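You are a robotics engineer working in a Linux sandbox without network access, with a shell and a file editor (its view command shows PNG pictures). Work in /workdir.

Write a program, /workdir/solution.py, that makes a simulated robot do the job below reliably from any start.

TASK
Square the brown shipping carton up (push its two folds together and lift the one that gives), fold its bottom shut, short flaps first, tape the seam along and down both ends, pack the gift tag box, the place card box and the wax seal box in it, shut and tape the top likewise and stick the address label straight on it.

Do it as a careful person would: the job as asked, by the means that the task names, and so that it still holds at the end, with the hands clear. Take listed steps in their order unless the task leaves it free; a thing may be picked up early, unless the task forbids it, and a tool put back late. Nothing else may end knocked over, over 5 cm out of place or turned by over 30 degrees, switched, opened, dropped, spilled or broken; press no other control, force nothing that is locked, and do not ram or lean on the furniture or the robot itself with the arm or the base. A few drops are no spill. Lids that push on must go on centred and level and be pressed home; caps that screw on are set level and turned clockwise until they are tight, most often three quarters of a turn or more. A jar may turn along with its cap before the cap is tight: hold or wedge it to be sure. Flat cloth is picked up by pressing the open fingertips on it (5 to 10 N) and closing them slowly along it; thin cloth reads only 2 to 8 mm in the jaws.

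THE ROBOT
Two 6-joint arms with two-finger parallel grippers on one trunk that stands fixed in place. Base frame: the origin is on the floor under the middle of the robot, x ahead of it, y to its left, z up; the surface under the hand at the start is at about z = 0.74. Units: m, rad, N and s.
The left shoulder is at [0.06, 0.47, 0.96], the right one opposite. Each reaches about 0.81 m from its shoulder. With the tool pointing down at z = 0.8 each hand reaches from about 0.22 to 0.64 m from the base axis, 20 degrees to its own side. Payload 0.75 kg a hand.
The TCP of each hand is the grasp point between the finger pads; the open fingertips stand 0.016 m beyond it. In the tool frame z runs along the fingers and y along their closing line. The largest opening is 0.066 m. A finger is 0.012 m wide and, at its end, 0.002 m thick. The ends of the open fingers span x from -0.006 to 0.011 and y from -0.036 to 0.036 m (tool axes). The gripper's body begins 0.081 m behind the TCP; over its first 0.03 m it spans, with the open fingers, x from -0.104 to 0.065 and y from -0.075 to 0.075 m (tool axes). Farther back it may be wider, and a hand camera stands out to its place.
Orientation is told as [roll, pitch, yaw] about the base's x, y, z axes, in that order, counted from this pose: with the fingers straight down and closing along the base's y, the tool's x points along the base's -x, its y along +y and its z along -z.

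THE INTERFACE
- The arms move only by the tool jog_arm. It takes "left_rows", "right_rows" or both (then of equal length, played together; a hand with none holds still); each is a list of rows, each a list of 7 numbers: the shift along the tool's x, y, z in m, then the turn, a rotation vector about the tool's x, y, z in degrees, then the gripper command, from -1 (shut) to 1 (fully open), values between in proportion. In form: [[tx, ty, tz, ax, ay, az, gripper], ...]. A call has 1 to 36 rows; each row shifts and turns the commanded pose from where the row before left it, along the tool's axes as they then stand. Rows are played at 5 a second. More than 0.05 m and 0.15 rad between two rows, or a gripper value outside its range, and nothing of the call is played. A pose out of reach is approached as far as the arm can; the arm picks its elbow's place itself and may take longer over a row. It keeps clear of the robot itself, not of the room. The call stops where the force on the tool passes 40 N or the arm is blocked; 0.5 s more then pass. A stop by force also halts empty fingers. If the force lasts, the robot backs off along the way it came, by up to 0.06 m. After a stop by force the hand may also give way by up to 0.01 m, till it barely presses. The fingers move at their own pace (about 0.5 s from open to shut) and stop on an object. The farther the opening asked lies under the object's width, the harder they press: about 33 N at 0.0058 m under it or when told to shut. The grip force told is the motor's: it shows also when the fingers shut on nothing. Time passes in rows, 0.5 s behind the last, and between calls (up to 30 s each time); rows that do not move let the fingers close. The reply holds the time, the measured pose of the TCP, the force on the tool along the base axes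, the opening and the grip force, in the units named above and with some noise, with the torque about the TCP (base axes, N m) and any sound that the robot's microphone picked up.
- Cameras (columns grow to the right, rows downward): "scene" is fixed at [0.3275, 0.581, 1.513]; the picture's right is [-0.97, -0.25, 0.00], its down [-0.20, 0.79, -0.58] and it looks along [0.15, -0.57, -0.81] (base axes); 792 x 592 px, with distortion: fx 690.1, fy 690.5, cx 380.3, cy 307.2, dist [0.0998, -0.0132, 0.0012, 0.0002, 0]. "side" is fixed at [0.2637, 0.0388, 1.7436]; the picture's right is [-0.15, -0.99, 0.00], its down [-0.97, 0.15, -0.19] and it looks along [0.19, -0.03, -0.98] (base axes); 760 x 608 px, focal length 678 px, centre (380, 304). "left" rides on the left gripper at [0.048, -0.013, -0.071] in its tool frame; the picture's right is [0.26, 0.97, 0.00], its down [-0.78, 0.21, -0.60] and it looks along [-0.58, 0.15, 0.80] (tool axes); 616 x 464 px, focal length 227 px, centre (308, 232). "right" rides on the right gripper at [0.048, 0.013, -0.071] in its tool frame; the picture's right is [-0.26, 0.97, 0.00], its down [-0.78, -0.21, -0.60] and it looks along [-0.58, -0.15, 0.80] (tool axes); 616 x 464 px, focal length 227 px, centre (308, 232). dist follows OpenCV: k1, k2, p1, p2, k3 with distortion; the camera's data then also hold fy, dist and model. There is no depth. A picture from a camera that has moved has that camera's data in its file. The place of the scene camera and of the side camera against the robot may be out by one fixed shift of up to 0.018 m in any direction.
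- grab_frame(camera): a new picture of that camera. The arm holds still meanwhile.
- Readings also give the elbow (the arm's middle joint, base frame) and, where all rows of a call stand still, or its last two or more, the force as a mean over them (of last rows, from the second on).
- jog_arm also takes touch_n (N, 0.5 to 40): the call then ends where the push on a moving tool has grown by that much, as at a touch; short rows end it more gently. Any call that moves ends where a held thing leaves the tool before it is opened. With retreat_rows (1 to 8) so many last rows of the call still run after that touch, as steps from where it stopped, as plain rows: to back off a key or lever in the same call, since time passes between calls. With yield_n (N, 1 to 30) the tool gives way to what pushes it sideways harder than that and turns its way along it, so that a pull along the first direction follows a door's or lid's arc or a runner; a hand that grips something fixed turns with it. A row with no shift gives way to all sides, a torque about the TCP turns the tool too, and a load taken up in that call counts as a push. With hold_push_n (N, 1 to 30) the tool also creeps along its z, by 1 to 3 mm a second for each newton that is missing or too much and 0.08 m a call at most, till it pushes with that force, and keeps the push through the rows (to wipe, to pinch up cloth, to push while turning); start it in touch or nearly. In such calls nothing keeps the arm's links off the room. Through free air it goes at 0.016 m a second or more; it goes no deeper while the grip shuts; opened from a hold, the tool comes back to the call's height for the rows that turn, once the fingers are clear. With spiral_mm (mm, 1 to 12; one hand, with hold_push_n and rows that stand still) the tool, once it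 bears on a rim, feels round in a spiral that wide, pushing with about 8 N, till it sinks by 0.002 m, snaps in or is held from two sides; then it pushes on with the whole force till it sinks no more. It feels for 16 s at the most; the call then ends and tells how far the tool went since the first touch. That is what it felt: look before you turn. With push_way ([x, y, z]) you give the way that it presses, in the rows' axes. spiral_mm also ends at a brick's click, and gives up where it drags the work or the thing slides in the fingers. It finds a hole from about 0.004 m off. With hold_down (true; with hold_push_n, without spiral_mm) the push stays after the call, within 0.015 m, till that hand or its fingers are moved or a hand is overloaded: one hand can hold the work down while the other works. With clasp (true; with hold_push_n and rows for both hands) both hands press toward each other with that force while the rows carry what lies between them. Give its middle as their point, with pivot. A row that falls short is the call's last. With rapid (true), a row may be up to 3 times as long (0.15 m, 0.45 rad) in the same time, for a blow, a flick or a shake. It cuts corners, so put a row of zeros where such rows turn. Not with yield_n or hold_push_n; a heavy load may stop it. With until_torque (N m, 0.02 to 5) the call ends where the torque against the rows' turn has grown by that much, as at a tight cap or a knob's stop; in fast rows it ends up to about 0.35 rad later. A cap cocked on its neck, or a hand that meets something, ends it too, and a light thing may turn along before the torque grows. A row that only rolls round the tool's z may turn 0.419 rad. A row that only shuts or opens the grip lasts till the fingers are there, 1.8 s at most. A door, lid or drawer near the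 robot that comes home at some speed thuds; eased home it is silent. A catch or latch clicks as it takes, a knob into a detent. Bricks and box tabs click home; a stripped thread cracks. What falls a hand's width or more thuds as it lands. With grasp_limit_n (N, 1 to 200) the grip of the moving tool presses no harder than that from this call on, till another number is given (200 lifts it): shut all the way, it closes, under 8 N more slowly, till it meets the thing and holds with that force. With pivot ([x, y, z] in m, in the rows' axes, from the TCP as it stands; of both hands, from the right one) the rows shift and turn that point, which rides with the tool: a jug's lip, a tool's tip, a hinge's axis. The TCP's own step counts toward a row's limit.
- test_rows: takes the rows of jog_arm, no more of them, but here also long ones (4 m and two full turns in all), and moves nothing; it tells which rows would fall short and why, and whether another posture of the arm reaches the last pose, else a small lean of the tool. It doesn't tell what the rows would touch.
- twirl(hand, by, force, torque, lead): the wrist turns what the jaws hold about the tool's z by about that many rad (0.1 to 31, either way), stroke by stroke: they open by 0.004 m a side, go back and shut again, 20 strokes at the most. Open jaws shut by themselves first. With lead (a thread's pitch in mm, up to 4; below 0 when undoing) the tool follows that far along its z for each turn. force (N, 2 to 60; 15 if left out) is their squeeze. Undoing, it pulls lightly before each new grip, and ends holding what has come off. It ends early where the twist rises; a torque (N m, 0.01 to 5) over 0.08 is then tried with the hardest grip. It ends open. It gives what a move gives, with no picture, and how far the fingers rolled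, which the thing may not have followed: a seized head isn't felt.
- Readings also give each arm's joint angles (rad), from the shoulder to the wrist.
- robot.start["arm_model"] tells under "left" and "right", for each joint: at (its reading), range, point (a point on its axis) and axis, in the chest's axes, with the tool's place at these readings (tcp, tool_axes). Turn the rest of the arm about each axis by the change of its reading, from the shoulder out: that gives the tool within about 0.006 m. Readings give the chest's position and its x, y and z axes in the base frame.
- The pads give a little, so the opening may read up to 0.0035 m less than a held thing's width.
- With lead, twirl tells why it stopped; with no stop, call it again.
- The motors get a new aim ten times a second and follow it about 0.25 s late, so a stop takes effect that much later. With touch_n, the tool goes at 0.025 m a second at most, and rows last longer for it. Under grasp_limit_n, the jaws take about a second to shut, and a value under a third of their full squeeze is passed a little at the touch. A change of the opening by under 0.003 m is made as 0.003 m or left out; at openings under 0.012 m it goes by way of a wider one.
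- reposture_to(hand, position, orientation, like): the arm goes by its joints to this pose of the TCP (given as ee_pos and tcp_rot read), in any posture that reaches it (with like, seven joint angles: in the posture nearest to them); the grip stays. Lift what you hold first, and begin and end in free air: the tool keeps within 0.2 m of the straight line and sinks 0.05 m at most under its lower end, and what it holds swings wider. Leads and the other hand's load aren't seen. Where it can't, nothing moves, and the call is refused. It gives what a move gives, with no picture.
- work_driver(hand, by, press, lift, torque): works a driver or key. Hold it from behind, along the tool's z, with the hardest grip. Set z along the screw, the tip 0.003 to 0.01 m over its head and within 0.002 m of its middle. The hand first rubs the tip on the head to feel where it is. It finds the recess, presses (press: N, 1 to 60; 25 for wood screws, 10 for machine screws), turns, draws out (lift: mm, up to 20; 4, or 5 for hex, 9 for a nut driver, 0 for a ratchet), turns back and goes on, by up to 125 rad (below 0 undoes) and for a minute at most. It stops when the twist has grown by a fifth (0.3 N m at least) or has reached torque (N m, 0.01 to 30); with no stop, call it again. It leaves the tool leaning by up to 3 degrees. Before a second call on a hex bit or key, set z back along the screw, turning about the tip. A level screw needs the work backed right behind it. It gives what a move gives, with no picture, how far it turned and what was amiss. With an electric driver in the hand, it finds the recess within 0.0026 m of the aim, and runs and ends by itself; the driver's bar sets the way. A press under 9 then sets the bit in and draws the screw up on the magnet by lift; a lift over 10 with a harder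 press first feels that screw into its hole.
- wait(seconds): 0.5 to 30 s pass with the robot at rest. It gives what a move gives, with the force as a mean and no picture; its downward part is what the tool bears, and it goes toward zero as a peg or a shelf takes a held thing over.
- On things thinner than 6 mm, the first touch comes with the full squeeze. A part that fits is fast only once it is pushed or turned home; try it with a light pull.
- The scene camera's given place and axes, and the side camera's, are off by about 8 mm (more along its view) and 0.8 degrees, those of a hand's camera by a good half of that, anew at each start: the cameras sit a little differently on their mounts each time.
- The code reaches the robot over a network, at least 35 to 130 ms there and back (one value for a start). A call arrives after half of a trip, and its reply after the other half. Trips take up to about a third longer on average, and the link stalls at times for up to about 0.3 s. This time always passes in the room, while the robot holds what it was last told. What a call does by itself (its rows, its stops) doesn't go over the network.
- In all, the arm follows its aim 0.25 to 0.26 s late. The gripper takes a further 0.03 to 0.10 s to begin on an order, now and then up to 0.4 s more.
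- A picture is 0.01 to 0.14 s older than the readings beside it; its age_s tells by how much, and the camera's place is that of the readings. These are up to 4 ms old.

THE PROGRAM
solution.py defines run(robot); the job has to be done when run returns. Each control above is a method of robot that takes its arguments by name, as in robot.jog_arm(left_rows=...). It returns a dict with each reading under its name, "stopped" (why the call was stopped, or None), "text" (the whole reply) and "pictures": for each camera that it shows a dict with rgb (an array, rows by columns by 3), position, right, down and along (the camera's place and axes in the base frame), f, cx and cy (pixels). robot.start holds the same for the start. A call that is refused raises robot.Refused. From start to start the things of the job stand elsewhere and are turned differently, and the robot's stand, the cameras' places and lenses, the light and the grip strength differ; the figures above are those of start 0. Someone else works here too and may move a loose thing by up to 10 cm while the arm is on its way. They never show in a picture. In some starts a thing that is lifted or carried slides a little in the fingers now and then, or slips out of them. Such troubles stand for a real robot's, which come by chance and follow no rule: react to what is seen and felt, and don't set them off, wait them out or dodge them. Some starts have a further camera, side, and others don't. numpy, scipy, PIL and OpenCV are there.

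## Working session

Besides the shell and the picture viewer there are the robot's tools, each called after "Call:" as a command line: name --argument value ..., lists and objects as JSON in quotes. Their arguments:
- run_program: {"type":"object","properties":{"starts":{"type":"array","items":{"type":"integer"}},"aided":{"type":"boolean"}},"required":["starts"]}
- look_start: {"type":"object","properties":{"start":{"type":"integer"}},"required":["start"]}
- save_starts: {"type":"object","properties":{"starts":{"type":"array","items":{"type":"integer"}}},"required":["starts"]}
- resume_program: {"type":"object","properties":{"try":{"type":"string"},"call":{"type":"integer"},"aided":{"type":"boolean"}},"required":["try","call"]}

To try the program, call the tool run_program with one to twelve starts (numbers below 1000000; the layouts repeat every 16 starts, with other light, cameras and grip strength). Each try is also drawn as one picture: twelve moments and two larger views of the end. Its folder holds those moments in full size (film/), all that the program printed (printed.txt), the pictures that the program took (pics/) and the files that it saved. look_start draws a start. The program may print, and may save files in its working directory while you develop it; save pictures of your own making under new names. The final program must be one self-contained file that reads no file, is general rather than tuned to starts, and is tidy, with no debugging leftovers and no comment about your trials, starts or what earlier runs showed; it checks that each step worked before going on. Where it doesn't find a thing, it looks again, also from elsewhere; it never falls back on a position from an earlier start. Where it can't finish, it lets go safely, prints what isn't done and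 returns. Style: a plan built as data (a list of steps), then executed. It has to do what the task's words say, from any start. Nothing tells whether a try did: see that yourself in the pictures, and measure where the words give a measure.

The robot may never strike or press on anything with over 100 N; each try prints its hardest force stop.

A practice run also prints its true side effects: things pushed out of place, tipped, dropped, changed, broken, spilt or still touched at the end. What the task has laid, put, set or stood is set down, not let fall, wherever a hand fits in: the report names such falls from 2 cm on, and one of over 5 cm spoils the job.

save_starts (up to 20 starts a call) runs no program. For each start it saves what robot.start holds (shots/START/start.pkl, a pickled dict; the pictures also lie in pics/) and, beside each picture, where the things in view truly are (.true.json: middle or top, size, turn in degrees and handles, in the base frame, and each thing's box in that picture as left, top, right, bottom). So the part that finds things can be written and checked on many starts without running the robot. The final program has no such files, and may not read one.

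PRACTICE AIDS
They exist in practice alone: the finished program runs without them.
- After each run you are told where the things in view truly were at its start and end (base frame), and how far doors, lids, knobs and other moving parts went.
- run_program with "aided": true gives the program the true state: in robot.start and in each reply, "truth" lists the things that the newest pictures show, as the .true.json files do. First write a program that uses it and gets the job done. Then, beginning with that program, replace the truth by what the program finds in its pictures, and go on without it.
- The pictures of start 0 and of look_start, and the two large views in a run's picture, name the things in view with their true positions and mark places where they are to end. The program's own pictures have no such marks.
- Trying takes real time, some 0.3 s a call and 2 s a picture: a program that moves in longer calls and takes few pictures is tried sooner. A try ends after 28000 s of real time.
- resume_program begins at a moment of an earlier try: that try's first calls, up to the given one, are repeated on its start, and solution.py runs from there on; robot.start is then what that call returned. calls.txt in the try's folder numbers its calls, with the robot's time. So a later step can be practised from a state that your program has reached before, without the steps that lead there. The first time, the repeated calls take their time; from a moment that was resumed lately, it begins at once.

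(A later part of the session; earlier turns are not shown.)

Call:
run_program --starts '[103,109,106,101,38,97,99,100,104,107,96,110]' --aided true

```text
start 103: the program ran to its end; ended at 436 s after 237 calls; force stops 0; side effects: order front bottom is still touched; order gun is still touched; picture: runs/093_start103/film.png
truly, at the start (base frame, m): brown shipping carton middle [0.458, 0.085, 0.742], turned -97.0 degrees; gift tag box middle [0.436, -0.429, 0.764], turned 69.0 degrees; brown shipping carton inside top [0.418, 0.089, 0.818], turned -97.0 degrees; place card box middle [0.498, -0.298, 0.763], turned 69.0 degrees; wax seal box middle [0.541, -0.392, 0.766], turned 69.0 degrees; address label middle [0.325, 0.343, 0.815], turned -81.0 degrees; brown shipping carton left bottom flap middle [0.382, 0.124, 0.748], turned to 0.0 degrees (shut 90.0, open 0.0); brown shipping carton front bottom flap middle [0.375, 0.095, 0.742], turned to 0.0 degrees (shut 90.0, open 0.0); brown shipping carton left wall middle [0.461, 0.114, 0.748], turned to 2.0 degrees (shut 90.0, open 0.0); brown shipping carton back bottom flap middle [0.357, -0.054, 0.751], turned to 0.0 degrees (shut 90.0, open 0.0); label feeder middle [0.369, 0.35, 0.777], turned -81.0 degrees; brown shipping carton back wall middle [0.44, -0.064, 0.751], turned to 178.0 degrees (shut 90.0, open 0.0); brown shipping carton left top flap middle [0.541, 0.105, 0.748], turned to 0.0 degrees (shut 90.0, open 0.0); brown shipping carton front top flap middle [0.541, 0.075, 0.742], turned to 0.0 degrees (shut 90.0, open 0.0); brown shipping carton back top flap middle [0.523, -0.074, 0.751], turned to 0.0 degrees (shut 90.0, open 0.0); red tape gun middle [0.573, 0.384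, 0.769], turned -91.0 degrees
truly, at the end (base frame, m): brown shipping carton middle [0.314, 0.017, 0.861], turned -75.0 degrees; gift tag box middle [0.436, -0.429, 0.764], turned 69.0 degrees; brown shipping carton inside top [0.388, 0.037, 0.901], turned -75.0 degrees; place card box middle [0.498, -0.298, 0.763], turned 69.0 degrees; wax seal box middle [0.541, -0.392, 0.766], turned 69.0 degrees; address label middle [0.325, 0.343, 0.815], turned -81.0 degrees; brown shipping carton front bottom flap middle [0.351, 0.027, 0.907], turned to 90.3 degrees (shut 90.0, open 0.0); red tape gun middle [0.403, -0.024, 1.071], turned -75.0 degrees; brown shipping carton left bottom flap middle [0.371, 0.103, 0.903], turned to 90.0 degrees (shut 90.0, open 0.0); brown shipping carton back bottom flap middle [0.426, 0.046, 0.907], turned to 90.2 degrees (shut 90.0, open 0.0); brown shipping carton right bottom flap middle [0.406, -0.03, 0.903], turned to 90.0 degrees (shut 90.0, open 0.0); brown shipping carton left wall middle [0.361, 0.14, 0.861], turned to 89.9 degrees (shut 90.0, open 0.0); brown shipping carton front top flap middle [0.315, 0.017, 0.778], turned to 1.3 degrees (shut 90.0, open 0.0); brown shipping carton right wall middle [0.415, -0.067, 0.861], turned to 89.9 degrees (shut 90.0, open 0.0); brown shipping carton back wall middle [0.462, 0.056, 0.861], turned to 90.1 degrees (shut 90.0, open 0.0); brown shipping carton left top flap middle [0.361, 0.14, 0.782], turned to 0.0 degrees (shut 90.0, open 0.0)
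truly, parts that move: brown shipping carton left bottom flap turns from 90 (shut) to 0 (open) degrees: 0 at the start, 0 to 101.1 on the way, 90 at the end; brown shipping carton front bottom flap turns from 90 (shut) to 0 (open) degrees: 0 at the start, -1.4 to 90.3 on the way, 90.3 at the end; brown shipping carton left wall turns from 90 (shut) to 0 (open) degrees: 2 at the start, 2 to 135 on the way, 89.9 at the end; brown shipping carton back bottom flap turns from 90 (shut) to 0 (open) degrees: 0 at the start, -1.4 to 90.3 on the way, 90.2 at the end; brown shipping carton back wall turns from 90 (shut) to 0 (open) degrees: 178 at the start, 45 to 178 on the way, 90.1 at the end; brown shipping carton left top flap turns from 90 (shut) to 0 (open) degrees: 0 at the start, 0 to 0 on the way, 0 at the end; brown shipping carton front top flap turns from 90 (shut) to 0 (open) degrees: 0 at the start, -0.6 to 3 on the way, 1.3 at the end; brown shipping carton back top flap turns from 90 (shut) to 0 (open) degrees: 0 at the start, -1.1 to 2.6 on the way, 1 at the end

start 109: the program ran to its end; ended at 919 s after 591 calls; force stops 0; side effects: none; picture: runs/093_start109/film.png
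truly, at the start (base frame, m): brown shipping carton middle [0.466, 0.014, 0.742], turned -88.0 degrees; gift tag box middle [0.39, -0.457, 0.764], turned 62.0 degrees; brown shipping carton inside top [0.426, 0.012, 0.818], turned -88.0 degrees; place card box middle [0.468, -0.335, 0.763], turned 62.0 degrees; wax seal box middle [0.5, -0.434, 0.766], turned 62.0 degrees; address label middle [0.372, 0.28, 0.815], turned -67.0 degrees; brown shipping carton left bottom flap middle [0.385, 0.041, 0.748], turned to 0.0 degrees (shut 90.0, open 0.0); brown shipping carton front bottom flap middle [0.382, 0.011, 0.742], turned to 0.0 degrees (shut 90.0, open 0.0); brown shipping carton left wall middle [0.465, 0.044, 0.748], turned to 2.0 degrees (shut 90.0, open 0.0); brown shipping carton back bottom flap middle [0.387, -0.139, 0.751], turned to 0.0 degrees (shut 90.0, open 0.0); brown shipping carton back wall middle [0.471, -0.136, 0.751], turned to 178.0 degrees (shut 90.0, open 0.0); brown shipping carton left top flap middle [0.545, 0.046, 0.748], turned to 0.0 degrees (shut 90.0, open 0.0); label feeder middle [0.413, 0.298, 0.777], turned -67.0 degrees; brown shipping carton front top flap middle [0.55, 0.016, 0.742], turned to 0.0 degrees (shut 90.0, open 0.0); order board middle [0.452, -0.406, 0.744], turned 62.0 degrees; brown shipping carton back top flap middle [0.554, -0.134, 0.751], turned to 0.0 degrees (shut 90.0, open 0.0)
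truly, at the end (base frame, m): brown shipping carton middle [0.504, 0.055, 0.787], turned -69.0 degrees; gift tag box middle [0.477, -0.02, 0.763], turned 111.0 degrees; brown shipping carton inside top [0.432, 0.027, 0.748], turned -69.0 degrees; place card box middle [0.429, 0.099, 0.762], turned -68.0 degrees; wax seal box middle [0.462, 0.043, 0.761], turned -68.0 degrees; address label middle [0.393, 0.014, 0.835], turned -159.0 degrees; label feeder middle [0.413, 0.298, 0.777], turned -67.0 degrees; order board middle [0.452, -0.406, 0.744], turned 61.0 degrees
truly, parts that move: brown shipping carton left bottom flap turns from 90 (shut) to 0 (open) degrees: 0 at the start, 0 to 100.4 on the way, 89.7 at the end; brown shipping carton front bottom flap turns from 90 (shut) to 0 (open) degrees: 0 at the start, -0.5 to 90.3 on the way, 90 at the end; brown shipping carton left wall turns from 90 (shut) to 0 (open) degrees: 2 at the start, 2 to 135 on the way, 89.9 at the end; brown shipping carton back bottom flap turns from 90 (shut) to 0 (open) degrees: 0 at the start, -3.2 to 90.3 on the way, 90 at the end; brown shipping carton back wall turns from 90 (shut) to 0 (open) degrees: 178 at the start, 45 to 178 on the way, 90.1 at the end; brown shipping carton left top flap turns from 90 (shut) to 0 (open) degrees: 0 at the start, -0.3 to 102.5 on the way, 89.9 at the end; brown shipping carton front top flap turns from 90 (shut) to 0 (open) degrees: 0 at the start, -4 to 90.3 on the way, 90.2 at the end; brown shipping carton back top flap turns from 90 (shut) to 0 (open) degrees: 0 at the start, -0.1 to 90.3 on the way, 90.2 at the end

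start 106: the program ran to its end; ended at 451 s after 277 calls; force stops 0; side effects: order front bottom is still touched; order gun is still touched; picture: runs/093_start106/film.png
truly, at the start (base frame, m): gift tag box middle [0.386, -0.402, 0.764], turned 53.0 degrees; brown shipping carton inside top [0.42, 0.084, 0.818], turned -95.0 degrees; place card box middle [0.481, -0.292, 0.763], turned 53.0 degrees; wax seal box middle [0.497, -0.395, 0.766], turned 53.0 degrees; address label middle [0.323, 0.289, 0.815], turned -94.0 degrees; brown shipping carton left bottom flap middle [0.382, 0.117, 0.748], turned to 0.0 degrees (shut 90.0, open 0.0); label feeder middle [0.368, 0.286, 0.777], turned -94.0 degrees; brown shipping carton left wall middle [0.462, 0.11, 0.748], turned to 2.0 degrees (shut 90.0, open 0.0); brown shipping carton front bottom flap middle [0.376, 0.087, 0.742], turned to 0.0 degrees (shut 90.0, open 0.0); brown shipping carton left top flap middle [0.542, 0.104, 0.748], turned to 0.0 degrees (shut 90.0, open 0.0); brown shipping carton front top flap middle [0.543, 0.073, 0.742], turned to 0.0 degrees (shut 90.0, open 0.0); brown shipping carton back bottom flap middle [0.363, -0.062, 0.751], turned to 0.0 degrees (shut 90.0, open 0.0); brown shipping carton back wall middle [0.447, -0.069, 0.751], turned to 178.0 degrees (shut 90.0, open 0.0); order board middle [0.455, -0.36, 0.744], turned 53.0 degrees; brown shipping carton right bottom flap middle [0.365, -0.092, 0.744], turned to -0.0 degrees (shut 90.0, open 0.0); red tape gun middle [0.569, 0.37, 0.769], turned -86.0 degrees
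truly, at the end (base frame, m): brown shipping carton middle [0.314, 0.02, 0.861], turned -71.0 degrees; gift tag box middle [0.386, -0.402, 0.764], turned 53.0 degrees; brown shipping carton inside top [0.386, 0.046, 0.901], turned -71.0 degrees; place card box middle [0.481, -0.292, 0.763], turned 53.0 degrees; wax seal box middle [0.497, -0.395, 0.766], turned 53.0 degrees; address label middle [0.323, 0.289, 0.815], turned -94.0 degrees; brown shipping carton front bottom flap middle [0.35, 0.033, 0.907], turned to 90.3 degrees (shut 90.0, open 0.0); brown shipping carton left bottom flap middle [0.364, 0.111, 0.903], turned to 90.0 degrees (shut 90.0, open 0.0); red tape gun middle [0.411, -0.015, 1.071], turned -69.0 degrees; brown shipping carton back bottom flap middle [0.423, 0.059, 0.907], turned to 90.2 degrees (shut 90.0, open 0.0); brown shipping carton left wall middle [0.351, 0.147, 0.861], turned to 89.9 degrees (shut 90.0, open 0.0); brown shipping carton right bottom flap middle [0.409, -0.019, 0.903], turned to 90.0 degrees (shut 90.0, open 0.0); brown shipping carton front top flap middle [0.314, 0.02, 0.778], turned to -0.2 degrees (shut 90.0, open 0.0); brown shipping carton back wall middle [0.459, 0.071, 0.861], turned to 90.1 degrees (shut 90.0, open 0.0); brown shipping carton right wall middle [0.422, -0.055, 0.861], turned to 89.9 degrees (shut 90.0, open 0.0); brown shipping carton right top flap middle [0.422, -0.055, 0.782], turned to -0.0 degrees (shut 90.0, open 0.0)
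truly, parts that move: brown shipping carton left bottom flap turns from 90 (shut) to 0 (open) degrees: 0 at the start, 0 to 99.4 on the way, 90 at the end; brown shipping carton left wall turns from 90 (shut) to 0 (open) degrees: 2 at the start, 2 to 135 on the way, 89.9 at the end; brown shipping carton front bottom flap turns from 90 (shut) to 0 (open) degrees: 0 at the start, -0.6 to 90.3 on the way, 90.3 at the end; brown shipping carton left top flap turns from 90 (shut) to 0 (open) degrees: 0 at the start, 0 to 0.4 on the way, 0.3 at the end; brown shipping carton front top flap turns from 90 (shut) to 0 (open) degrees: 0 at the start, -0.2 to 2.9 on the way, -0.2 at the end; brown shipping carton back bottom flap turns from 90 (shut) to 0 (open) degrees: 0 at the start, -6 to 90.2 on the way, 90.2 at the end; brown shipping carton back wall turns from 90 (shut) to 0 (open) degrees: 178 at the start, 45 to 178 on the way, 90.1 at the end; brown shipping carton right bottom flap turns from 90 (shut) to 0 (open) degrees: -0 at the start, -0 to 101 on the way, 90 at the end

start 101: the program ran to its end; ended at 874 s after 606 calls; force stops 0; side effects: none; picture: runs/093_start101/film.png
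truly, at the start (base frame, m): gift tag box middle [0.392, -0.282, 0.764], turned -17.0 degrees; brown shipping carton inside top [0.372, 0.096, 0.818], turned -103.0 degrees; place card box middle [0.528, -0.334, 0.763], turned -17.0 degrees; wax seal box middle [0.437, -0.384, 0.766], turned -17.0 degrees; address label middle [0.297, 0.334, 0.815], turned -73.0 degrees; brown shipping carton right top flap middle [0.449, -0.106, 0.744], turned to -0.0 degrees (shut 90.0, open 0.0); order board middle [0.455, -0.332, 0.744], turned -17.0 degrees; brown shipping carton back top flap middle [0.459, -0.078, 0.751], turned to 0.0 degrees (shut 90.0, open 0.0); brown shipping carton right wall middle [0.371, -0.089, 0.744], turned to 2.0 degrees (shut 90.0, open 0.0); brown shipping carton back wall middle [0.378, -0.059, 0.751], turned to 178.0 degrees (shut 90.0, open 0.0); brown shipping carton left bottom flap middle [0.34, 0.134, 0.748], turned to 0.0 degrees (shut 90.0, open 0.0); brown shipping carton front bottom flap middle [0.329, 0.106, 0.742], turned to 0.0 degrees (shut 90.0, open 0.0); brown shipping carton left wall middle [0.418, 0.116, 0.748], turned to 2.0 degrees (shut 90.0, open 0.0); brown shipping carton back bottom flap middle [0.296, -0.04, 0.751], turned to 0.0 degrees (shut 90.0, open 0.0); label feeder middle [0.34, 0.347, 0.777], turned -73.0 degrees; brown shipping carton left top flap middle [0.496, 0.099, 0.748], turned to 0.0 degrees (shut 90.0, open 0.0)
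truly, at the end (base frame, m): brown shipping carton middle [0.523, 0.064, 0.787], turned -72.0 degrees; address label middle [0.412, 0.022, 0.835], turned -162.0 degrees; label feeder middle [0.34, 0.347, 0.777], turned -73.0 degrees; order board middle [0.455, -0.332, 0.744], turned -17.0 degrees; red tape gun middle [0.53, 0.433, 0.769], turned -92.0 degrees
truly, parts that move: brown shipping carton right top flap turns from 90 (shut) to 0 (open) degrees: -0 at the start, -0 to 100.3 on the way, 90 at the end; brown shipping carton back top flap turns from 90 (shut) to 0 (open) degrees: 0 at the start, 0 to 90.3 on the way, 90.3 at the end; brown shipping carton right wall turns from 90 (shut) to 0 (open) degrees: 2 at the start, 2 to 135 on the way, 89.3 at the end; brown shipping carton back wall turns from 90 (shut) to 0 (open) degrees: 178 at the start, 45 to 178 on the way, 90.7 at the end; brown shipping carton left bottom flap turns from 90 (shut) to 0 (open) degrees: 0 at the start, 0 to 102.5 on the way, 89.7 at the end; brown shipping carton front bottom flap turns from 90 (shut) to 0 (open) degrees: 0 at the start, 0 to 90.3 on the way, 90 at the end; brown shipping carton left wall turns from 90 (shut) to 0 (open) degrees: 2 at the start, 2 to 135 on the way, 89.3 at the end; brown shipping carton back bottom flap turns from 90 (shut) to 0 (open) degrees: 0 at the start, -0.9 to 90.3 on the way, 90 at the end

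start 38: the program ran to its end; ended at 865 s after 565 calls; force stops 0; side effects: none; picture: runs/093_start38/film.png
truly, at the start (base frame, m): gift tag box middle [0.516, -0.454, 0.764], turned -141.0 degrees; brown shipping carton inside top [0.398, 0.014, 0.818], turned -95.0 degrees; place card box middle [0.397, -0.537, 0.763], turned -141.0 degrees; wax seal box middle [0.406, -0.433, 0.766], turned -141.0 degrees; address label middle [0.307, 0.278, 0.815], turned -118.0 degrees; brown shipping carton left bottom flap middle [0.36, 0.047, 0.748], turned to 0.0 degrees (shut 90.0, open 0.0); brown shipping carton front bottom flap middle [0.354, 0.017, 0.742], turned to 0.0 degrees (shut 90.0, open 0.0); brown shipping carton left wall middle [0.44, 0.04, 0.748], turned to 2.0 degrees (shut 90.0, open 0.0); label feeder middle [0.347, 0.257, 0.777], turned -118.0 degrees; brown shipping carton left top flap middle [0.52, 0.033, 0.748], turned to 0.0 degrees (shut 90.0, open 0.0); brown shipping carton back bottom flap middle [0.341, -0.132, 0.751], turned to 0.0 degrees (shut 90.0, open 0.0); brown shipping carton front top flap middle [0.521, 0.003, 0.742], turned to 0.0 degrees (shut 90.0, open 0.0); brown shipping carton back wall middle [0.425, -0.139, 0.751], turned to 178.0 degrees (shut 90.0, open 0.0); brown shipping carton right bottom flap middle [0.343, -0.162, 0.744], turned to -0.0 degrees (shut 90.0, open 0.0); brown shipping carton right wall middle [0.422, -0.169, 0.744], turned to 2.0 degrees (shut 90.0, open 0.0); brown shipping carton right top flap middle [0.502, -0.176, 0.744], turned to -0.0 degrees (shut 90.0, open 0.0)
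truly, at the end (base frame, m): brown shipping carton middle [0.508, 0.036, 0.787], turned -74.0 degrees; address label middle [0.397, 0.001, 0.835], turned -164.0 degrees; label feeder middle [0.346, 0.257, 0.777], turned -119.0 degrees; order board middle [0.439, -0.477, 0.744], turned -141.0 degrees
truly, parts that move: brown shipping carton left bottom flap turns from 90 (shut) to 0 (open) degrees: 0 at the start, 0 to 102.6 on the way, 89.7 at the end; brown shipping carton front bottom flap turns from 90 (shut) to 0 (open) degrees: 0 at the start, -0.6 to 90.3 on the way, 90 at the end; brown shipping carton left wall turns from 90 (shut) to 0 (open) degrees: 2 at the start, 2 to 135 on the way, 89.9 at the end; brown shipping carton left top flap turns from 90 (shut) to 0 (open) degrees: 0 at the start, 0 to 96.5 on the way, 89.8 at the end; brown shipping carton back bottom flap turns from 90 (shut) to 0 (open) degrees: 0 at the start, -2.2 to 90.3 on the way, 90 at the end; brown shipping carton front top flap turns from 90 (shut) to 0 (open) degrees: 0 at the start, -0.9 to 90 on the way, 89.9 at the end; brown shipping carton back wall turns from 90 (shut) to 0 (open) degrees: 178 at the start, 45 to 178 on the way, 90.1 at the end; brown shipping carton right bottom flap turns from 90 (shut) to 0 (open) degrees: -0 at the start, -0.1 to 100.4 on the way, 89.7 at the end

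start 97: the program ran to its end; ended at 872 s after 554 calls; force stops 0; side effects: none; picture: runs/093_start97/film.png
truly, at the start (base frame, m): brown shipping carton middle [0.543, 0.19, 0.742], turned -104.0 degrees; gift tag box middle [0.638, -0.346, 0.764], turned 154.0 degrees; brown shipping carton inside top [0.504, 0.2, 0.818], turned -104.0 degrees; place card box middle [0.513, -0.273, 0.763], turned 154.0 degrees; wax seal box middle [0.61, -0.237, 0.766], turned 154.0 degrees; address label middle [0.449, 0.466, 0.815], turned -76.0 degrees; brown shipping carton right bottom flap middle [0.421, 0.035, 0.744], turned to -0.0 degrees (shut 90.0, open 0.0); brown shipping carton right wall middle [0.499, 0.015, 0.744], turned to 2.0 degrees (shut 90.0, open 0.0); brown shipping carton back bottom flap middle [0.425, 0.065, 0.751], turned to 0.0 degrees (shut 90.0, open 0.0); brown shipping carton back wall middle [0.506, 0.044, 0.751], turned to 178.0 degrees (shut 90.0, open 0.0); brown shipping carton right top flap middle [0.576, -0.004, 0.744], turned to -0.0 degrees (shut 90.0, open 0.0); brown shipping carton back top flap middle [0.588, 0.024, 0.751], turned to 0.0 degrees (shut 90.0, open 0.0); order board middle [0.584, -0.286, 0.744], turned 154.0 degrees; brown shipping carton front bottom flap middle [0.461, 0.21, 0.742], turned to 0.0 degrees (shut 90.0, open 0.0); brown shipping carton left bottom flap middle [0.472, 0.239, 0.748], turned to 0.0 degrees (shut 90.0, open 0.0); brown shipping carton left wall middle [0.55, 0.219, 0.748], turned to 2.0 degrees (shut 90.0, open 0.0)
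truly, at the end (base frame, m): brown shipping carton middle [0.546, 0.076, 0.787], turned -68.0 degrees; brown shipping carton inside top [0.474, 0.047, 0.748], turned -68.0 degrees; place card box middle [0.471, 0.114, 0.762], turned 116.0 degrees; wax seal box middle [0.509, 0.063, 0.761], turned 111.0 degrees; address label middle [0.449, 0.466, 0.815], turned -76.0 degrees; label feeder middle [0.492, 0.478, 0.777], turned -76.0 degrees; red tape gun middle [0.687, 0.495, 0.769], turned -99.0 degrees; brown shipping carton left wall middle [0.434, 0.146, 0.787], turned to 89.8 degrees (shut 90.0, open 0.0); brown shipping carton left top flap middle [0.449, 0.111, 0.832], turned to 86.3 degrees (shut 90.0, open 0.0); brown shipping carton front top flap middle [0.522, 0.066, 0.861], turned to 42.2 degrees (shut 90.0, open 0.0)
truly, parts that move: brown shipping carton right bottom flap turns from 90 (shut) to 0 (open) degrees: -0 at the start, -0.1 to 94.5 on the way, 89.7 at the end; brown shipping carton right wall turns from 90 (shut) to 0 (open) degrees: 2 at the start, 2 to 135 on the way, 89.8 at the end; brown shipping carton back bottom flap turns from 90 (shut) to 0 (open) degrees: 0 at the start, -4.5 to 90 on the way, 90 at the end; brown shipping carton back wall turns from 90 (shut) to 0 (open) degrees: 178 at the start, 45 to 178 on the way, 90.2 at the end; brown shipping carton right top flap turns from 90 (shut) to 0 (open) degrees: -0 at the start, -3.3 to 99.2 on the way, 86.3 at the end; brown shipping carton back top flap turns from 90 (shut) to 0 (open) degrees: 0 at the start, -0.7 to 75.2 on the way, 42.1 at the end; brown shipping carton front bottom flap turns from 90 (shut) to 0 (open) degrees: 0 at the start, -1.3 to 90.3 on the way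, 90 at the end; brown shipping carton left bottom flap turns from 90 (shut) to 0 (open) degrees: 0 at the start, 0 to 101.4 on the way, 89.7 at the end

start 99: the program ran to its end; ended at 521 s after 330 calls; force stops 0; side effects: order front bottom is still touched; order gun is still touched; picture: runs/093_start99/film.png
truly, at the start (base frame, m): brown shipping carton middle [0.442, 0.044, 0.742], turned -81.0 degrees; gift tag box middle [0.426, -0.323, 0.764], turned 15.0 degrees; brown shipping carton inside top [0.402, 0.038, 0.818], turned -81.0 degrees; place card box middle [0.569, -0.295, 0.763], turned 15.0 degrees; wax seal box middle [0.519, -0.386, 0.766], turned 15.0 degrees; address label middle [0.328, 0.32, 0.815], turned -80.0 degrees; brown shipping carton left bottom flap middle [0.358, 0.061, 0.748], turned to 0.0 degrees (shut 90.0, open 0.0); brown shipping carton front bottom flap middle [0.359, 0.03, 0.742], turned to 0.0 degrees (shut 90.0, open 0.0); brown shipping carton left wall middle [0.437, 0.074, 0.748], turned to 2.0 degrees (shut 90.0, open 0.0); label feeder middle [0.372, 0.328, 0.777], turned -80.0 degrees; brown shipping carton left top flap middle [0.516, 0.086, 0.748], turned to 0.0 degrees (shut 90.0, open 0.0); brown shipping carton front top flap middle [0.524, 0.057, 0.742], turned to 0.0 degrees (shut 90.0, open 0.0); brown shipping carton back bottom flap middle [0.383, -0.118, 0.751], turned to 0.0 degrees (shut 90.0, open 0.0); brown shipping carton back wall middle [0.465, -0.104, 0.751], turned to 178.0 degrees (shut 90.0, open 0.0); order board middle [0.507, -0.332, 0.744], turned 15.0 degrees; brown shipping carton back top flap middle [0.548, -0.091, 0.751], turned to 0.0 degrees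 (shut 90.0, open 0.0)
truly, at the end (base frame, m): brown shipping carton middle [0.307, 0.029, 0.861], turned -78.0 degrees; gift tag box middle [0.426, -0.323, 0.764], turned 15.0 degrees; brown shipping carton inside top [0.382, 0.046, 0.901], turned -78.0 degrees; place card box middle [0.569, -0.295, 0.763], turned 15.0 degrees; wax seal box middle [0.519, -0.386, 0.766], turned 15.0 degrees; address label middle [0.328, 0.32, 0.815], turned -80.0 degrees; brown shipping carton front bottom flap middle [0.344, 0.038, 0.907], turned to 90.3 degrees (shut 90.0, open 0.0); red tape gun middle [0.393, -0.016, 1.071], turned -77.0 degrees; brown shipping carton left bottom flap middle [0.367, 0.113, 0.903], turned to 90.0 degrees (shut 90.0, open 0.0); brown shipping carton back bottom flap middle [0.419, 0.055, 0.907], turned to 90.3 degrees (shut 90.0, open 0.0); brown shipping carton right bottom flap middle [0.396, -0.021, 0.903], turned to 90.0 degrees (shut 90.0, open 0.0); brown shipping carton left wall middle [0.359, 0.151, 0.861], turned to 90.2 degrees (shut 90.0, open 0.0); brown shipping carton front top flap middle [0.307, 0.03, 0.778], turned to 1.2 degrees (shut 90.0, open 0.0); brown shipping carton back wall middle [0.457, 0.063, 0.861], turned to 89.8 degrees (shut 90.0, open 0.0); brown shipping carton right wall middle [0.405, -0.058, 0.861], turned to 90.2 degrees (shut 90.0, open 0.0); brown shipping carton left top flap middle [0.359, 0.151, 0.782], turned to 0.0 degrees (shut 90.0, open 0.0)
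truly, parts that move: brown shipping carton left bottom flap turns from 90 (shut) to 0 (open) degrees: 0 at the start, 0 to 98.5 on the way, 90 at the end; brown shipping carton front bottom flap turns from 90 (shut) to 0 (open) degrees: 0 at the start, -0.3 to 90.3 on the way, 90.3 at the end; brown shipping carton left wall turns from 90 (shut) to 0 (open) degrees: 2 at the start, 2 to 135 on the way, 90.2 at the end; brown shipping carton left top flap turns from 90 (shut) to 0 (open) degrees: 0 at the start, 0 to 0 on the way, 0 at the end; brown shipping carton front top flap turns from 90 (shut) to 0 (open) degrees: 0 at the start, -2.4 to 2.1 on the way, 1.2 at the end; brown shipping carton back bottom flap turns from 90 (shut) to 0 (open) degrees: 0 at the start, -1.2 to 90.3 on the way, 90.3 at the end; brown shipping carton back wall turns from 90 (shut) to 0 (open) degrees: 178 at the start, 45 to 178 on the way, 89.8 at the end; brown shipping carton back top flap turns from 90 (shut) to 0 (open) degrees: 0 at the start, -1 to 3.9 on the way, 0.4 at the end

start 100: the program ran to its end; ended at 807 s after 554 calls; force stops 0; side effects: none; picture: runs/093_start100/film.png
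truly, at the start (base frame, m): brown shipping carton middle [0.412, 0.145, 0.742], turned -94.0 degrees; gift tag box middle [0.369, -0.226, 0.764], turned -39.0 degrees; brown shipping carton inside top [0.372, 0.148, 0.818], turned -94.0 degrees; place card box middle [0.475, -0.326, 0.763], turned -39.0 degrees; wax seal box middle [0.371, -0.338, 0.766], turned -39.0 degrees; address label middle [0.302, 0.427, 0.815], turned -94.0 degrees; brown shipping carton back bottom flap middle [0.318, 0.001, 0.751], turned to 0.0 degrees (shut 90.0, open 0.0); brown shipping carton back wall middle [0.402, -0.004, 0.751], turned to 178.0 degrees (shut 90.0, open 0.0); brown shipping carton left bottom flap middle [0.334, 0.181, 0.748], turned to 0.0 degrees (shut 90.0, open 0.0); brown shipping carton front bottom flap middle [0.328, 0.151, 0.742], turned to 0.0 degrees (shut 90.0, open 0.0); order board middle [0.408, -0.297, 0.744], turned -39.0 degrees; brown shipping carton back top flap middle [0.486, -0.01, 0.751], turned to 0.0 degrees (shut 90.0, open 0.0); brown shipping carton left wall middle [0.414, 0.175, 0.748], turned to 2.0 degrees (shut 90.0, open 0.0); brown shipping carton left top flap middle [0.494, 0.17, 0.748], turned to 0.0 degrees (shut 90.0, open 0.0); brown shipping carton front top flap middle [0.496, 0.14, 0.742], turned to 0.0 degrees (shut 90.0, open 0.0); label feeder middle [0.347, 0.424, 0.777], turned -94.0 degrees
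truly, at the end (base frame, m): brown shipping carton middle [0.494, 0.093, 0.787], turned -67.0 degrees; address label middle [0.32, 0.425, 0.816], turned -97.0 degrees; label feeder middle [0.348, 0.423, 0.777], turned -94.0 degrees; red tape gun middle [0.518, 0.45, 0.769], turned -90.0 degrees; brown shipping carton left wall middle [0.381, 0.165, 0.787], turned to 92.2 degrees (shut 90.0, open 0.0); brown shipping carton back top flap middle [0.385, 0.055, 0.833], turned to 90.3 degrees (shut 90.0, open 0.0); brown shipping carton right top flap middle [0.45, 0.004, 0.829], turned to 90.0 degrees (shut 90.0, open 0.0); brown shipping carton left top flap middle [0.394, 0.129, 0.829], turned to 90.0 degrees (shut 90.0, open 0.0); brown shipping carton back wall middle [0.35, 0.04, 0.787], turned to 87.8 degrees (shut 90.0, open 0.0); brown shipping carton right wall middle [0.463, -0.032, 0.787], turned to 92.2 degrees (shut 90.0, open 0.0); brown shipping carton front top flap middle [0.459, 0.079, 0.833], turned to 90.1 degrees (shut 90.0, open 0.0); order board middle [0.408, -0.297, 0.744], turned -39.0 degrees
truly, parts that move: brown shipping carton back bottom flap turns from 90 (shut) to 0 (open) degrees: 0 at the start, -1 to 90.3 on the way, 90 at the end; brown shipping carton back wall turns from 90 (shut) to 0 (open) degrees: 178 at the start, 45 to 178 on the way, 87.8 at the end; brown shipping carton left bottom flap turns from 90 (shut) to 0 (open) degrees: 0 at the start, 0 to 101.4 on the way, 89.7 at the end; brown shipping carton front bottom flap turns from 90 (shut) to 0 (open) degrees: 0 at the start, 0 to 90.3 on the way, 90 at the end; brown shipping carton back top flap turns from 90 (shut) to 0 (open) degrees: 0 at the start, 0 to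 90.3 on the way, 90.3 at the end; brown shipping carton left wall turns from 90 (shut) to 0 (open) degrees: 2 at the start, 2 to 135 on the way, 92.2 at the end; brown shipping carton left top flap turns from 90 (shut) to 0 (open) degrees: 0 at the start, 0 to 103.4 on the way, 90 at the end; brown shipping carton front top flap turns from 90 (shut) to 0 (open) degrees: 0 at the start, -1.7 to 90.1 on the way, 90.1 at the end

start 104: the program ran to its end; ended at 598 s after 360 calls; force stops 0; side effects: none; picture: runs/093_start104/film.png
truly, at the start (base frame, m): gift tag box middle [0.448, -0.432, 0.764], turned -111.0 degrees; brown shipping carton inside top [0.383, -0.049, 0.818], turned -82.0 degrees; place card box middle [0.387, -0.563, 0.763], turned -111.0 degrees; wax seal box middle [0.343, -0.469, 0.766], turned -111.0 degrees; address label middle [0.301, 0.236, 0.815], turned -111.0 degrees; brown shipping carton left bottom flap middle [0.339, -0.024, 0.748], turned to 0.0 degrees (shut 90.0, open 0.0); brown shipping carton front bottom flap middle [0.339, -0.055, 0.742], turned to 0.0 degrees (shut 90.0, open 0.0); brown shipping carton left wall middle [0.418, -0.013, 0.748], turned to 2.0 degrees (shut 90.0, open 0.0); order board middle [0.393, -0.491, 0.744], turned -111.0 degrees; label feeder middle [0.343, 0.22, 0.777], turned -111.0 degrees; brown shipping carton left top flap middle [0.497, -0.002, 0.748], turned to 0.0 degrees (shut 90.0, open 0.0); brown shipping carton back bottom flap middle [0.36, -0.203, 0.751], turned to 0.0 degrees (shut 90.0, open 0.0); brown shipping carton right bottom flap middle [0.368, -0.232, 0.744], turned to -0.0 degrees (shut 90.0, open 0.0); brown shipping carton right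 wall middle [0.447, -0.222, 0.744], turned to 2.0 degrees (shut 90.0, open 0.0); brown shipping carton front top flap middle [0.505, -0.032, 0.742], turned to 0.0 degrees (shut 90.0, open 0.0); brown shipping carton back wall middle [0.443, -0.192, 0.751], turned to 178.0 degrees (shut 90.0, open 0.0)
truly, at the end (base frame, m): brown shipping carton middle [0.299, 0.005, 0.861], turned -77.0 degrees; gift tag box middle [0.448, -0.432, 0.764], turned -111.0 degrees; brown shipping carton inside top [0.373, 0.022, 0.901], turned -77.0 degrees; place card box middle [0.387, -0.563, 0.763], turned -111.0 degrees; wax seal box middle [0.343, -0.469, 0.766], turned -111.0 degrees; address label middle [0.301, 0.236, 0.815], turned -111.0 degrees; brown shipping carton left wall middle [0.349, 0.129, 0.861], turned to 92.4 degrees (shut 90.0, open 0.0); brown shipping carton left bottom flap middle [0.359, 0.092, 0.903], turned to 89.8 degrees (shut 90.0, open 0.0); brown shipping carton right wall middle [0.397, -0.079, 0.861], turned to 92.4 degrees (shut 90.0, open 0.0); brown shipping carton right bottom flap middle [0.387, -0.042, 0.903], turned to 89.8 degrees (shut 90.0, open 0.0); label feeder middle [0.343, 0.22, 0.777], turned -111.0 degrees; brown shipping carton back bottom flap middle [0.41, 0.037, 0.907], turned to 90.0 degrees (shut 90.0, open 0.0); brown shipping carton front bottom flap middle [0.336, 0.013, 0.907], turned to 90.1 degrees (shut 90.0, open 0.0); brown shipping carton left top flap middle [0.349, 0.129, 0.782], turned to 0.0 degrees (shut 90.0, open 0.0); brown shipping carton right top flap middle [0.397, -0.079, 0.782], turned to -0.0 degrees (shut 90.0, open 0.0); brown shipping carton back wall middle [0.447, 0.046, 0.861], turned to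 87.6 degrees (shut 90.0, open 0.0)
truly, parts that move: brown shipping carton left bottom flap turns from 90 (shut) to 0 (open) degrees: 0 at the start, 0 to 101.3 on the way, 89.8 at the end; brown shipping carton front bottom flap turns from 90 (shut) to 0 (open) degrees: 0 at the start, -0.5 to 90.1 on the way, 90.1 at the end; brown shipping carton left wall turns from 90 (shut) to 0 (open) degrees: 2 at the start, 2 to 135 on the way, 92.4 at the end; brown shipping carton left top flap turns from 90 (shut) to 0 (open) degrees: 0 at the start, 0 to 0 on the way, 0 at the end; brown shipping carton back bottom flap turns from 90 (shut) to 0 (open) degrees: 0 at the start, -2.7 to 90.1 on the way, 90 at the end; brown shipping carton right bottom flap turns from 90 (shut) to 0 (open) degrees: -0 at the start, -0 to 95 on the way, 89.8 at the end; brown shipping carton right wall turns from 90 (shut) to 0 (open) degrees: 2 at the start, 2 to 135 on the way, 92.4 at the end; brown shipping carton front top flap turns from 90 (shut) to 0 (open) degrees: 0 at the start, 0 to 4.6 on the way, 2 at the end

start 107: the program ran to its end; ended at 807 s after 509 calls; force stops 0; side effects: none; picture: runs/093_start107/film.png
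truly, at the start (base frame, m): brown shipping carton middle [0.491, 0.05, 0.742], turned -99.0 degrees; gift tag box middle [0.516, -0.285, 0.764], turned -16.0 degrees; brown shipping carton inside top [0.451, 0.056, 0.818], turned -99.0 degrees; place card box middle [0.653, -0.335, 0.763], turned -16.0 degrees; wax seal box middle [0.563, -0.387, 0.766], turned -16.0 degrees; address label middle [0.43, 0.253, 0.815], turned -60.0 degrees; brown shipping carton back bottom flap middle [0.383, -0.084, 0.751], turned to 0.0 degrees (shut 90.0, open 0.0); brown shipping carton back wall middle [0.466, -0.098, 0.751], turned to 178.0 degrees (shut 90.0, open 0.0); brown shipping carton back top flap middle [0.549, -0.112, 0.751], turned to 0.0 degrees (shut 90.0, open 0.0); brown shipping carton left bottom flap middle [0.417, 0.093, 0.748], turned to 0.0 degrees (shut 90.0, open 0.0); order board middle [0.58, -0.335, 0.744], turned -16.0 degrees; brown shipping carton front bottom flap middle [0.408, 0.064, 0.742], turned to 0.0 degrees (shut 90.0, open 0.0); brown shipping carton left wall middle [0.495, 0.08, 0.748], turned to 2.0 degrees (shut 90.0, open 0.0); brown shipping carton front top flap middle [0.573, 0.036, 0.742], turned to 0.0 degrees (shut 90.0, open 0.0); label feeder middle [0.468, 0.276, 0.777], turned -60.0 degrees; brown shipping carton left top flap middle [0.574, 0.067, 0.748], turned to 0.0 degrees (shut 90.0, open 0.0)
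truly, at the end (base frame, m): brown shipping carton middle [0.518, 0.064, 0.787], turned -71.0 degrees; gift tag box middle [0.487, -0.002, 0.763], turned -70.0 degrees; brown shipping carton inside top [0.445, 0.039, 0.748], turned -71.0 degrees; place card box middle [0.445, 0.108, 0.762], turned -72.0 degrees; wax seal box middle [0.478, 0.056, 0.761], turned -72.0 degrees; address label middle [0.409, 0.021, 0.835], turned -161.0 degrees; label feeder middle [0.468, 0.276, 0.777], turned -59.0 degrees
truly, parts that move: brown shipping carton back bottom flap turns from 90 (shut) to 0 (open) degrees: 0 at the start, -2.2 to 90.2 on the way, 90 at the end; brown shipping carton back wall turns from 90 (shut) to 0 (open) degrees: 178 at the start, 45 to 178 on the way, 87.6 at the end; brown shipping carton back top flap turns from 90 (shut) to 0 (open) degrees: 0 at the start, -0.5 to 90.3 on the way, 90.2 at the end; brown shipping carton left bottom flap turns from 90 (shut) to 0 (open) degrees: 0 at the start, 0 to 102.5 on the way, 89.7 at the end; brown shipping carton front bottom flap turns from 90 (shut) to 0 (open) degrees: 0 at the start, -0.5 to 90.3 on the way, 90 at the end; brown shipping carton left wall turns from 90 (shut) to 0 (open) degrees: 2 at the start, 2 to 135 on the way, 92.4 at the end; brown shipping carton front top flap turns from 90 (shut) to 0 (open) degrees: 0 at the start, -0.9 to 90.2 on the way, 90.1 at the end; brown shipping carton left top flap turns from 90 (shut) to 0 (open) degrees: 0 at the start, -0.2 to 99.3 on the way, 89.9 at the end

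start 96: the program ran to its end; ended at 287 s after 213 calls; force stops 0; side effects: none; picture: runs/093_start96/film.png
truly, at the start (base frame, m): brown shipping carton middle [0.437, 0.088, 0.742], turned -69.0 degrees; gift tag box middle [0.472, -0.373, 0.764], turned 73.0 degrees; brown shipping carton inside top [0.4, 0.073, 0.818], turned -69.0 degrees; place card box middle [0.523, -0.237, 0.763], turned 73.0 degrees; wax seal box middle [0.574, -0.328, 0.766], turned 73.0 degrees; address label middle [0.373, 0.365, 0.815], turned -90.0 degrees; brown shipping carton left bottom flap middle [0.351, 0.086, 0.748], turned to 0.0 degrees (shut 90.0, open 0.0); brown shipping carton left wall middle [0.426, 0.116, 0.748], turned to 2.0 degrees (shut 90.0, open 0.0); brown shipping carton front bottom flap middle [0.358, 0.057, 0.742], turned to 0.0 degrees (shut 90.0, open 0.0); brown shipping carton back bottom flap middle [0.413, -0.083, 0.751], turned to 0.0 degrees (shut 90.0, open 0.0); brown shipping carton left top flap middle [0.5, 0.145, 0.748], turned to 0.0 degrees (shut 90.0, open 0.0); brown shipping carton front top flap middle [0.515, 0.118, 0.742], turned to 0.0 degrees (shut 90.0, open 0.0); label feeder middle [0.418, 0.366, 0.777], turned -90.0 degrees; brown shipping carton back wall middle [0.491, -0.052, 0.751], turned to 178.0 degrees (shut 90.0, open 0.0); order board middle [0.522, -0.31, 0.744], turned 73.0 degrees; brown shipping carton back top flap middle [0.569, -0.022, 0.751], turned to 0.0 degrees (shut 90.0, open 0.0)
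truly, at the end (base frame, m): brown shipping carton middle [0.393, -0.008, 0.861], turned 15.0 degrees; gift tag box middle [0.472, -0.373, 0.764], turned 73.0 degrees; brown shipping carton inside top [0.373, 0.066, 0.901], turned 15.0 degrees; place card box middle [0.523, -0.237, 0.763], turned 73.0 degrees; wax seal box middle [0.574, -0.328, 0.766], turned 73.0 degrees; address label middle [0.373, 0.365, 0.815], turned -90.0 degrees; brown shipping carton left bottom flap middle [0.313, 0.038, 0.941], turned to 0.8 degrees (shut 90.0, open 0.0); brown shipping carton back bottom flap middle [0.438, 0.138, 0.945], turned to -0.7 degrees (shut 90.0, open 0.0); brown shipping carton front bottom flap middle [0.393, -0.009, 0.945], turned to -1.2 degrees (shut 90.0, open 0.0); brown shipping carton left wall middle [0.312, 0.039, 0.861], turned to 56.9 degrees (shut 90.0, open 0.0); brown shipping carton right bottom flap middle [0.518, 0.092, 0.941], turned to 1.4 degrees (shut 90.0, open 0.0); brown shipping carton back wall middle [0.438, 0.138, 0.861], turned to 123.1 degrees (shut 90.0, open 0.0); brown shipping carton right wall middle [0.519, 0.092, 0.861], turned to 56.9 degrees (shut 90.0, open 0.0); brown shipping carton left top flap middle [0.312, 0.039, 0.782], turned to 0.0 degrees (shut 90.0, open 0.0); brown shipping carton back top flap middle [0.438, 0.138, 0.778], turned to -0.7 degrees (shut 90.0, open 0.0); brown shipping carton front top flap middle [0.393, -0.008, 0.778], turned to -0.2 degrees (shut 90.0, open 0.0)
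truly, parts that move: brown shipping carton left bottom flap turns from 90 (shut) to 0 (open) degrees: 0 at the start, 0 to 1.7 on the way, 0.8 at the end; brown shipping carton left wall turns from 90 (shut) to 0 (open) degrees: 2 at the start, 2 to 134.3 on the way, 56.9 at the end; brown shipping carton front bottom flap turns from 90 (shut) to 0 (open) degrees: 0 at the start, -2.4 to 0.1 on the way, -1.2 at the end; brown shipping carton back bottom flap turns from 90 (shut) to 0 (open) degrees: 0 at the start, -1.2 to 1.5 on the way, -0.7 at the end; brown shipping carton left top flap turns from 90 (shut) to 0 (open) degrees: 0 at the start, 0 to 0 on the way, 0 at the end; brown shipping carton front top flap turns from 90 (shut) to 0 (open) degrees: 0 at the start, -0.2 to 10.3 on the way, -0.2 at the end; brown shipping carton back wall turns from 90 (shut) to 0 (open) degrees: 178 at the start, 45.7 to 178 on the way, 123.1 at the end; brown shipping carton back top flap turns from 90 (shut) to 0 (open) degrees: 0 at the start, -1.8 to 0.3 on the way, -0.7 at the end

start 110: the program ran to its end; ended at 455 s after 264 calls; force stops 0; side effects: order front bottom is still touched; order gun is still touched; picture: runs/093_start110/film.png
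truly, at the start (base frame, m): brown shipping carton middle [0.47, 0.046, 0.742], turned -95.0 degrees; gift tag box middle [0.42, -0.319, 0.764], turned -23.0 degrees; brown shipping carton inside top [0.431, 0.049, 0.818], turned -95.0 degrees; place card box middle [0.549, -0.385, 0.763], turned -23.0 degrees; wax seal box middle [0.453, -0.426, 0.766], turned -23.0 degrees; address label middle [0.362, 0.277, 0.815], turned -107.0 degrees; brown shipping carton left bottom flap middle [0.393, 0.083, 0.748], turned to 0.0 degrees (shut 90.0, open 0.0); brown shipping carton back bottom flap middle [0.374, -0.096, 0.751], turned to 0.0 degrees (shut 90.0, open 0.0); brown shipping carton front bottom flap middle [0.387, 0.053, 0.742], turned to 0.0 degrees (shut 90.0, open 0.0); brown shipping carton back wall middle [0.457, -0.103, 0.751], turned to 178.0 degrees (shut 90.0, open 0.0); brown shipping carton left wall middle [0.473, 0.076, 0.748], turned to 2.0 degrees (shut 90.0, open 0.0); label feeder middle [0.405, 0.264, 0.777], turned -107.0 degrees; brown shipping carton back top flap middle [0.541, -0.11, 0.751], turned to 0.0 degrees (shut 90.0, open 0.0); order board middle [0.477, -0.376, 0.744], turned -23.0 degrees; brown shipping carton left top flap middle [0.553, 0.069, 0.748], turned to 0.0 degrees (shut 90.0, open 0.0); brown shipping carton front top flap middle [0.554, 0.039, 0.742], turned to 0.0 degrees (shut 90.0, open 0.0)
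truly, at the end (base frame, m): brown shipping carton middle [0.312, 0.019, 0.861], turned -75.0 degrees; gift tag box middle [0.42, -0.319, 0.764], turned -23.0 degrees; brown shipping carton inside top [0.386, 0.039, 0.901], turned -75.0 degrees; place card box middle [0.549, -0.385, 0.763], turned -23.0 degrees; wax seal box middle [0.453, -0.426, 0.766], turned -23.0 degrees; address label middle [0.362, 0.277, 0.815], turned -107.0 degrees; brown shipping carton front bottom flap middle [0.349, 0.029, 0.907], turned to 90.3 degrees (shut 90.0, open 0.0); red tape gun middle [0.404, -0.022, 1.07], turned -75.0 degrees; brown shipping carton left bottom flap middle [0.369, 0.105, 0.903], turned to 90.0 degrees (shut 90.0, open 0.0); brown shipping carton back bottom flap middle [0.424, 0.049, 0.907], turned to 90.2 degrees (shut 90.0, open 0.0); brown shipping carton left wall middle [0.359, 0.142, 0.861], turned to 89.8 degrees (shut 90.0, open 0.0); brown shipping carton front top flap middle [0.313, 0.019, 0.778], turned to 0.6 degrees (shut 90.0, open 0.0); brown shipping carton back wall middle [0.461, 0.058, 0.861], turned to 90.2 degrees (shut 90.0, open 0.0); brown shipping carton right wall middle [0.414, -0.064, 0.861], turned to 89.8 degrees (shut 90.0, open 0.0); brown shipping carton left top flap middle [0.359, 0.142, 0.782], turned to 0.0 degrees (shut 90.0, open 0.0); brown shipping carton back top flap middle [0.459, 0.058, 0.778], turned to 2.6 degrees (shut 90.0, open 0.0)
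truly, parts that move: brown shipping carton left bottom flap turns from 90 (shut) to 0 (open) degrees: 0 at the start, 0 to 102.1 on the way, 90 at the end; brown shipping carton back bottom flap turns from 90 (shut) to 0 (open) degrees: 0 at the start, -2.3 to 90.3 on the way, 90.2 at the end; brown shipping carton front bottom flap turns from 90 (shut) to 0 (open) degrees: 0 at the start, -0.6 to 90.3 on the way, 90.3 at the end; brown shipping carton back wall turns from 90 (shut) to 0 (open) degrees: 178 at the start, 45 to 178 on the way, 90.2 at the end; brown shipping carton left wall turns from 90 (shut) to 0 (open) degrees: 2 at the start, 2 to 135 on the way, 89.8 at the end; brown shipping carton back top flap turns from 90 (shut) to 0 (open) degrees: 0 at the start, -0.1 to 2.6 on the way, 2.6 at the end; brown shipping carton left top flap turns from 90 (shut) to 0 (open) degrees: 0 at the start, 0 to 0 on the way, 0 at the end; brown shipping carton front top flap turns from 90 (shut) to 0 (open) degrees: 0 at the start, 0 to 3.7 on the way, 0.6 at the end
```

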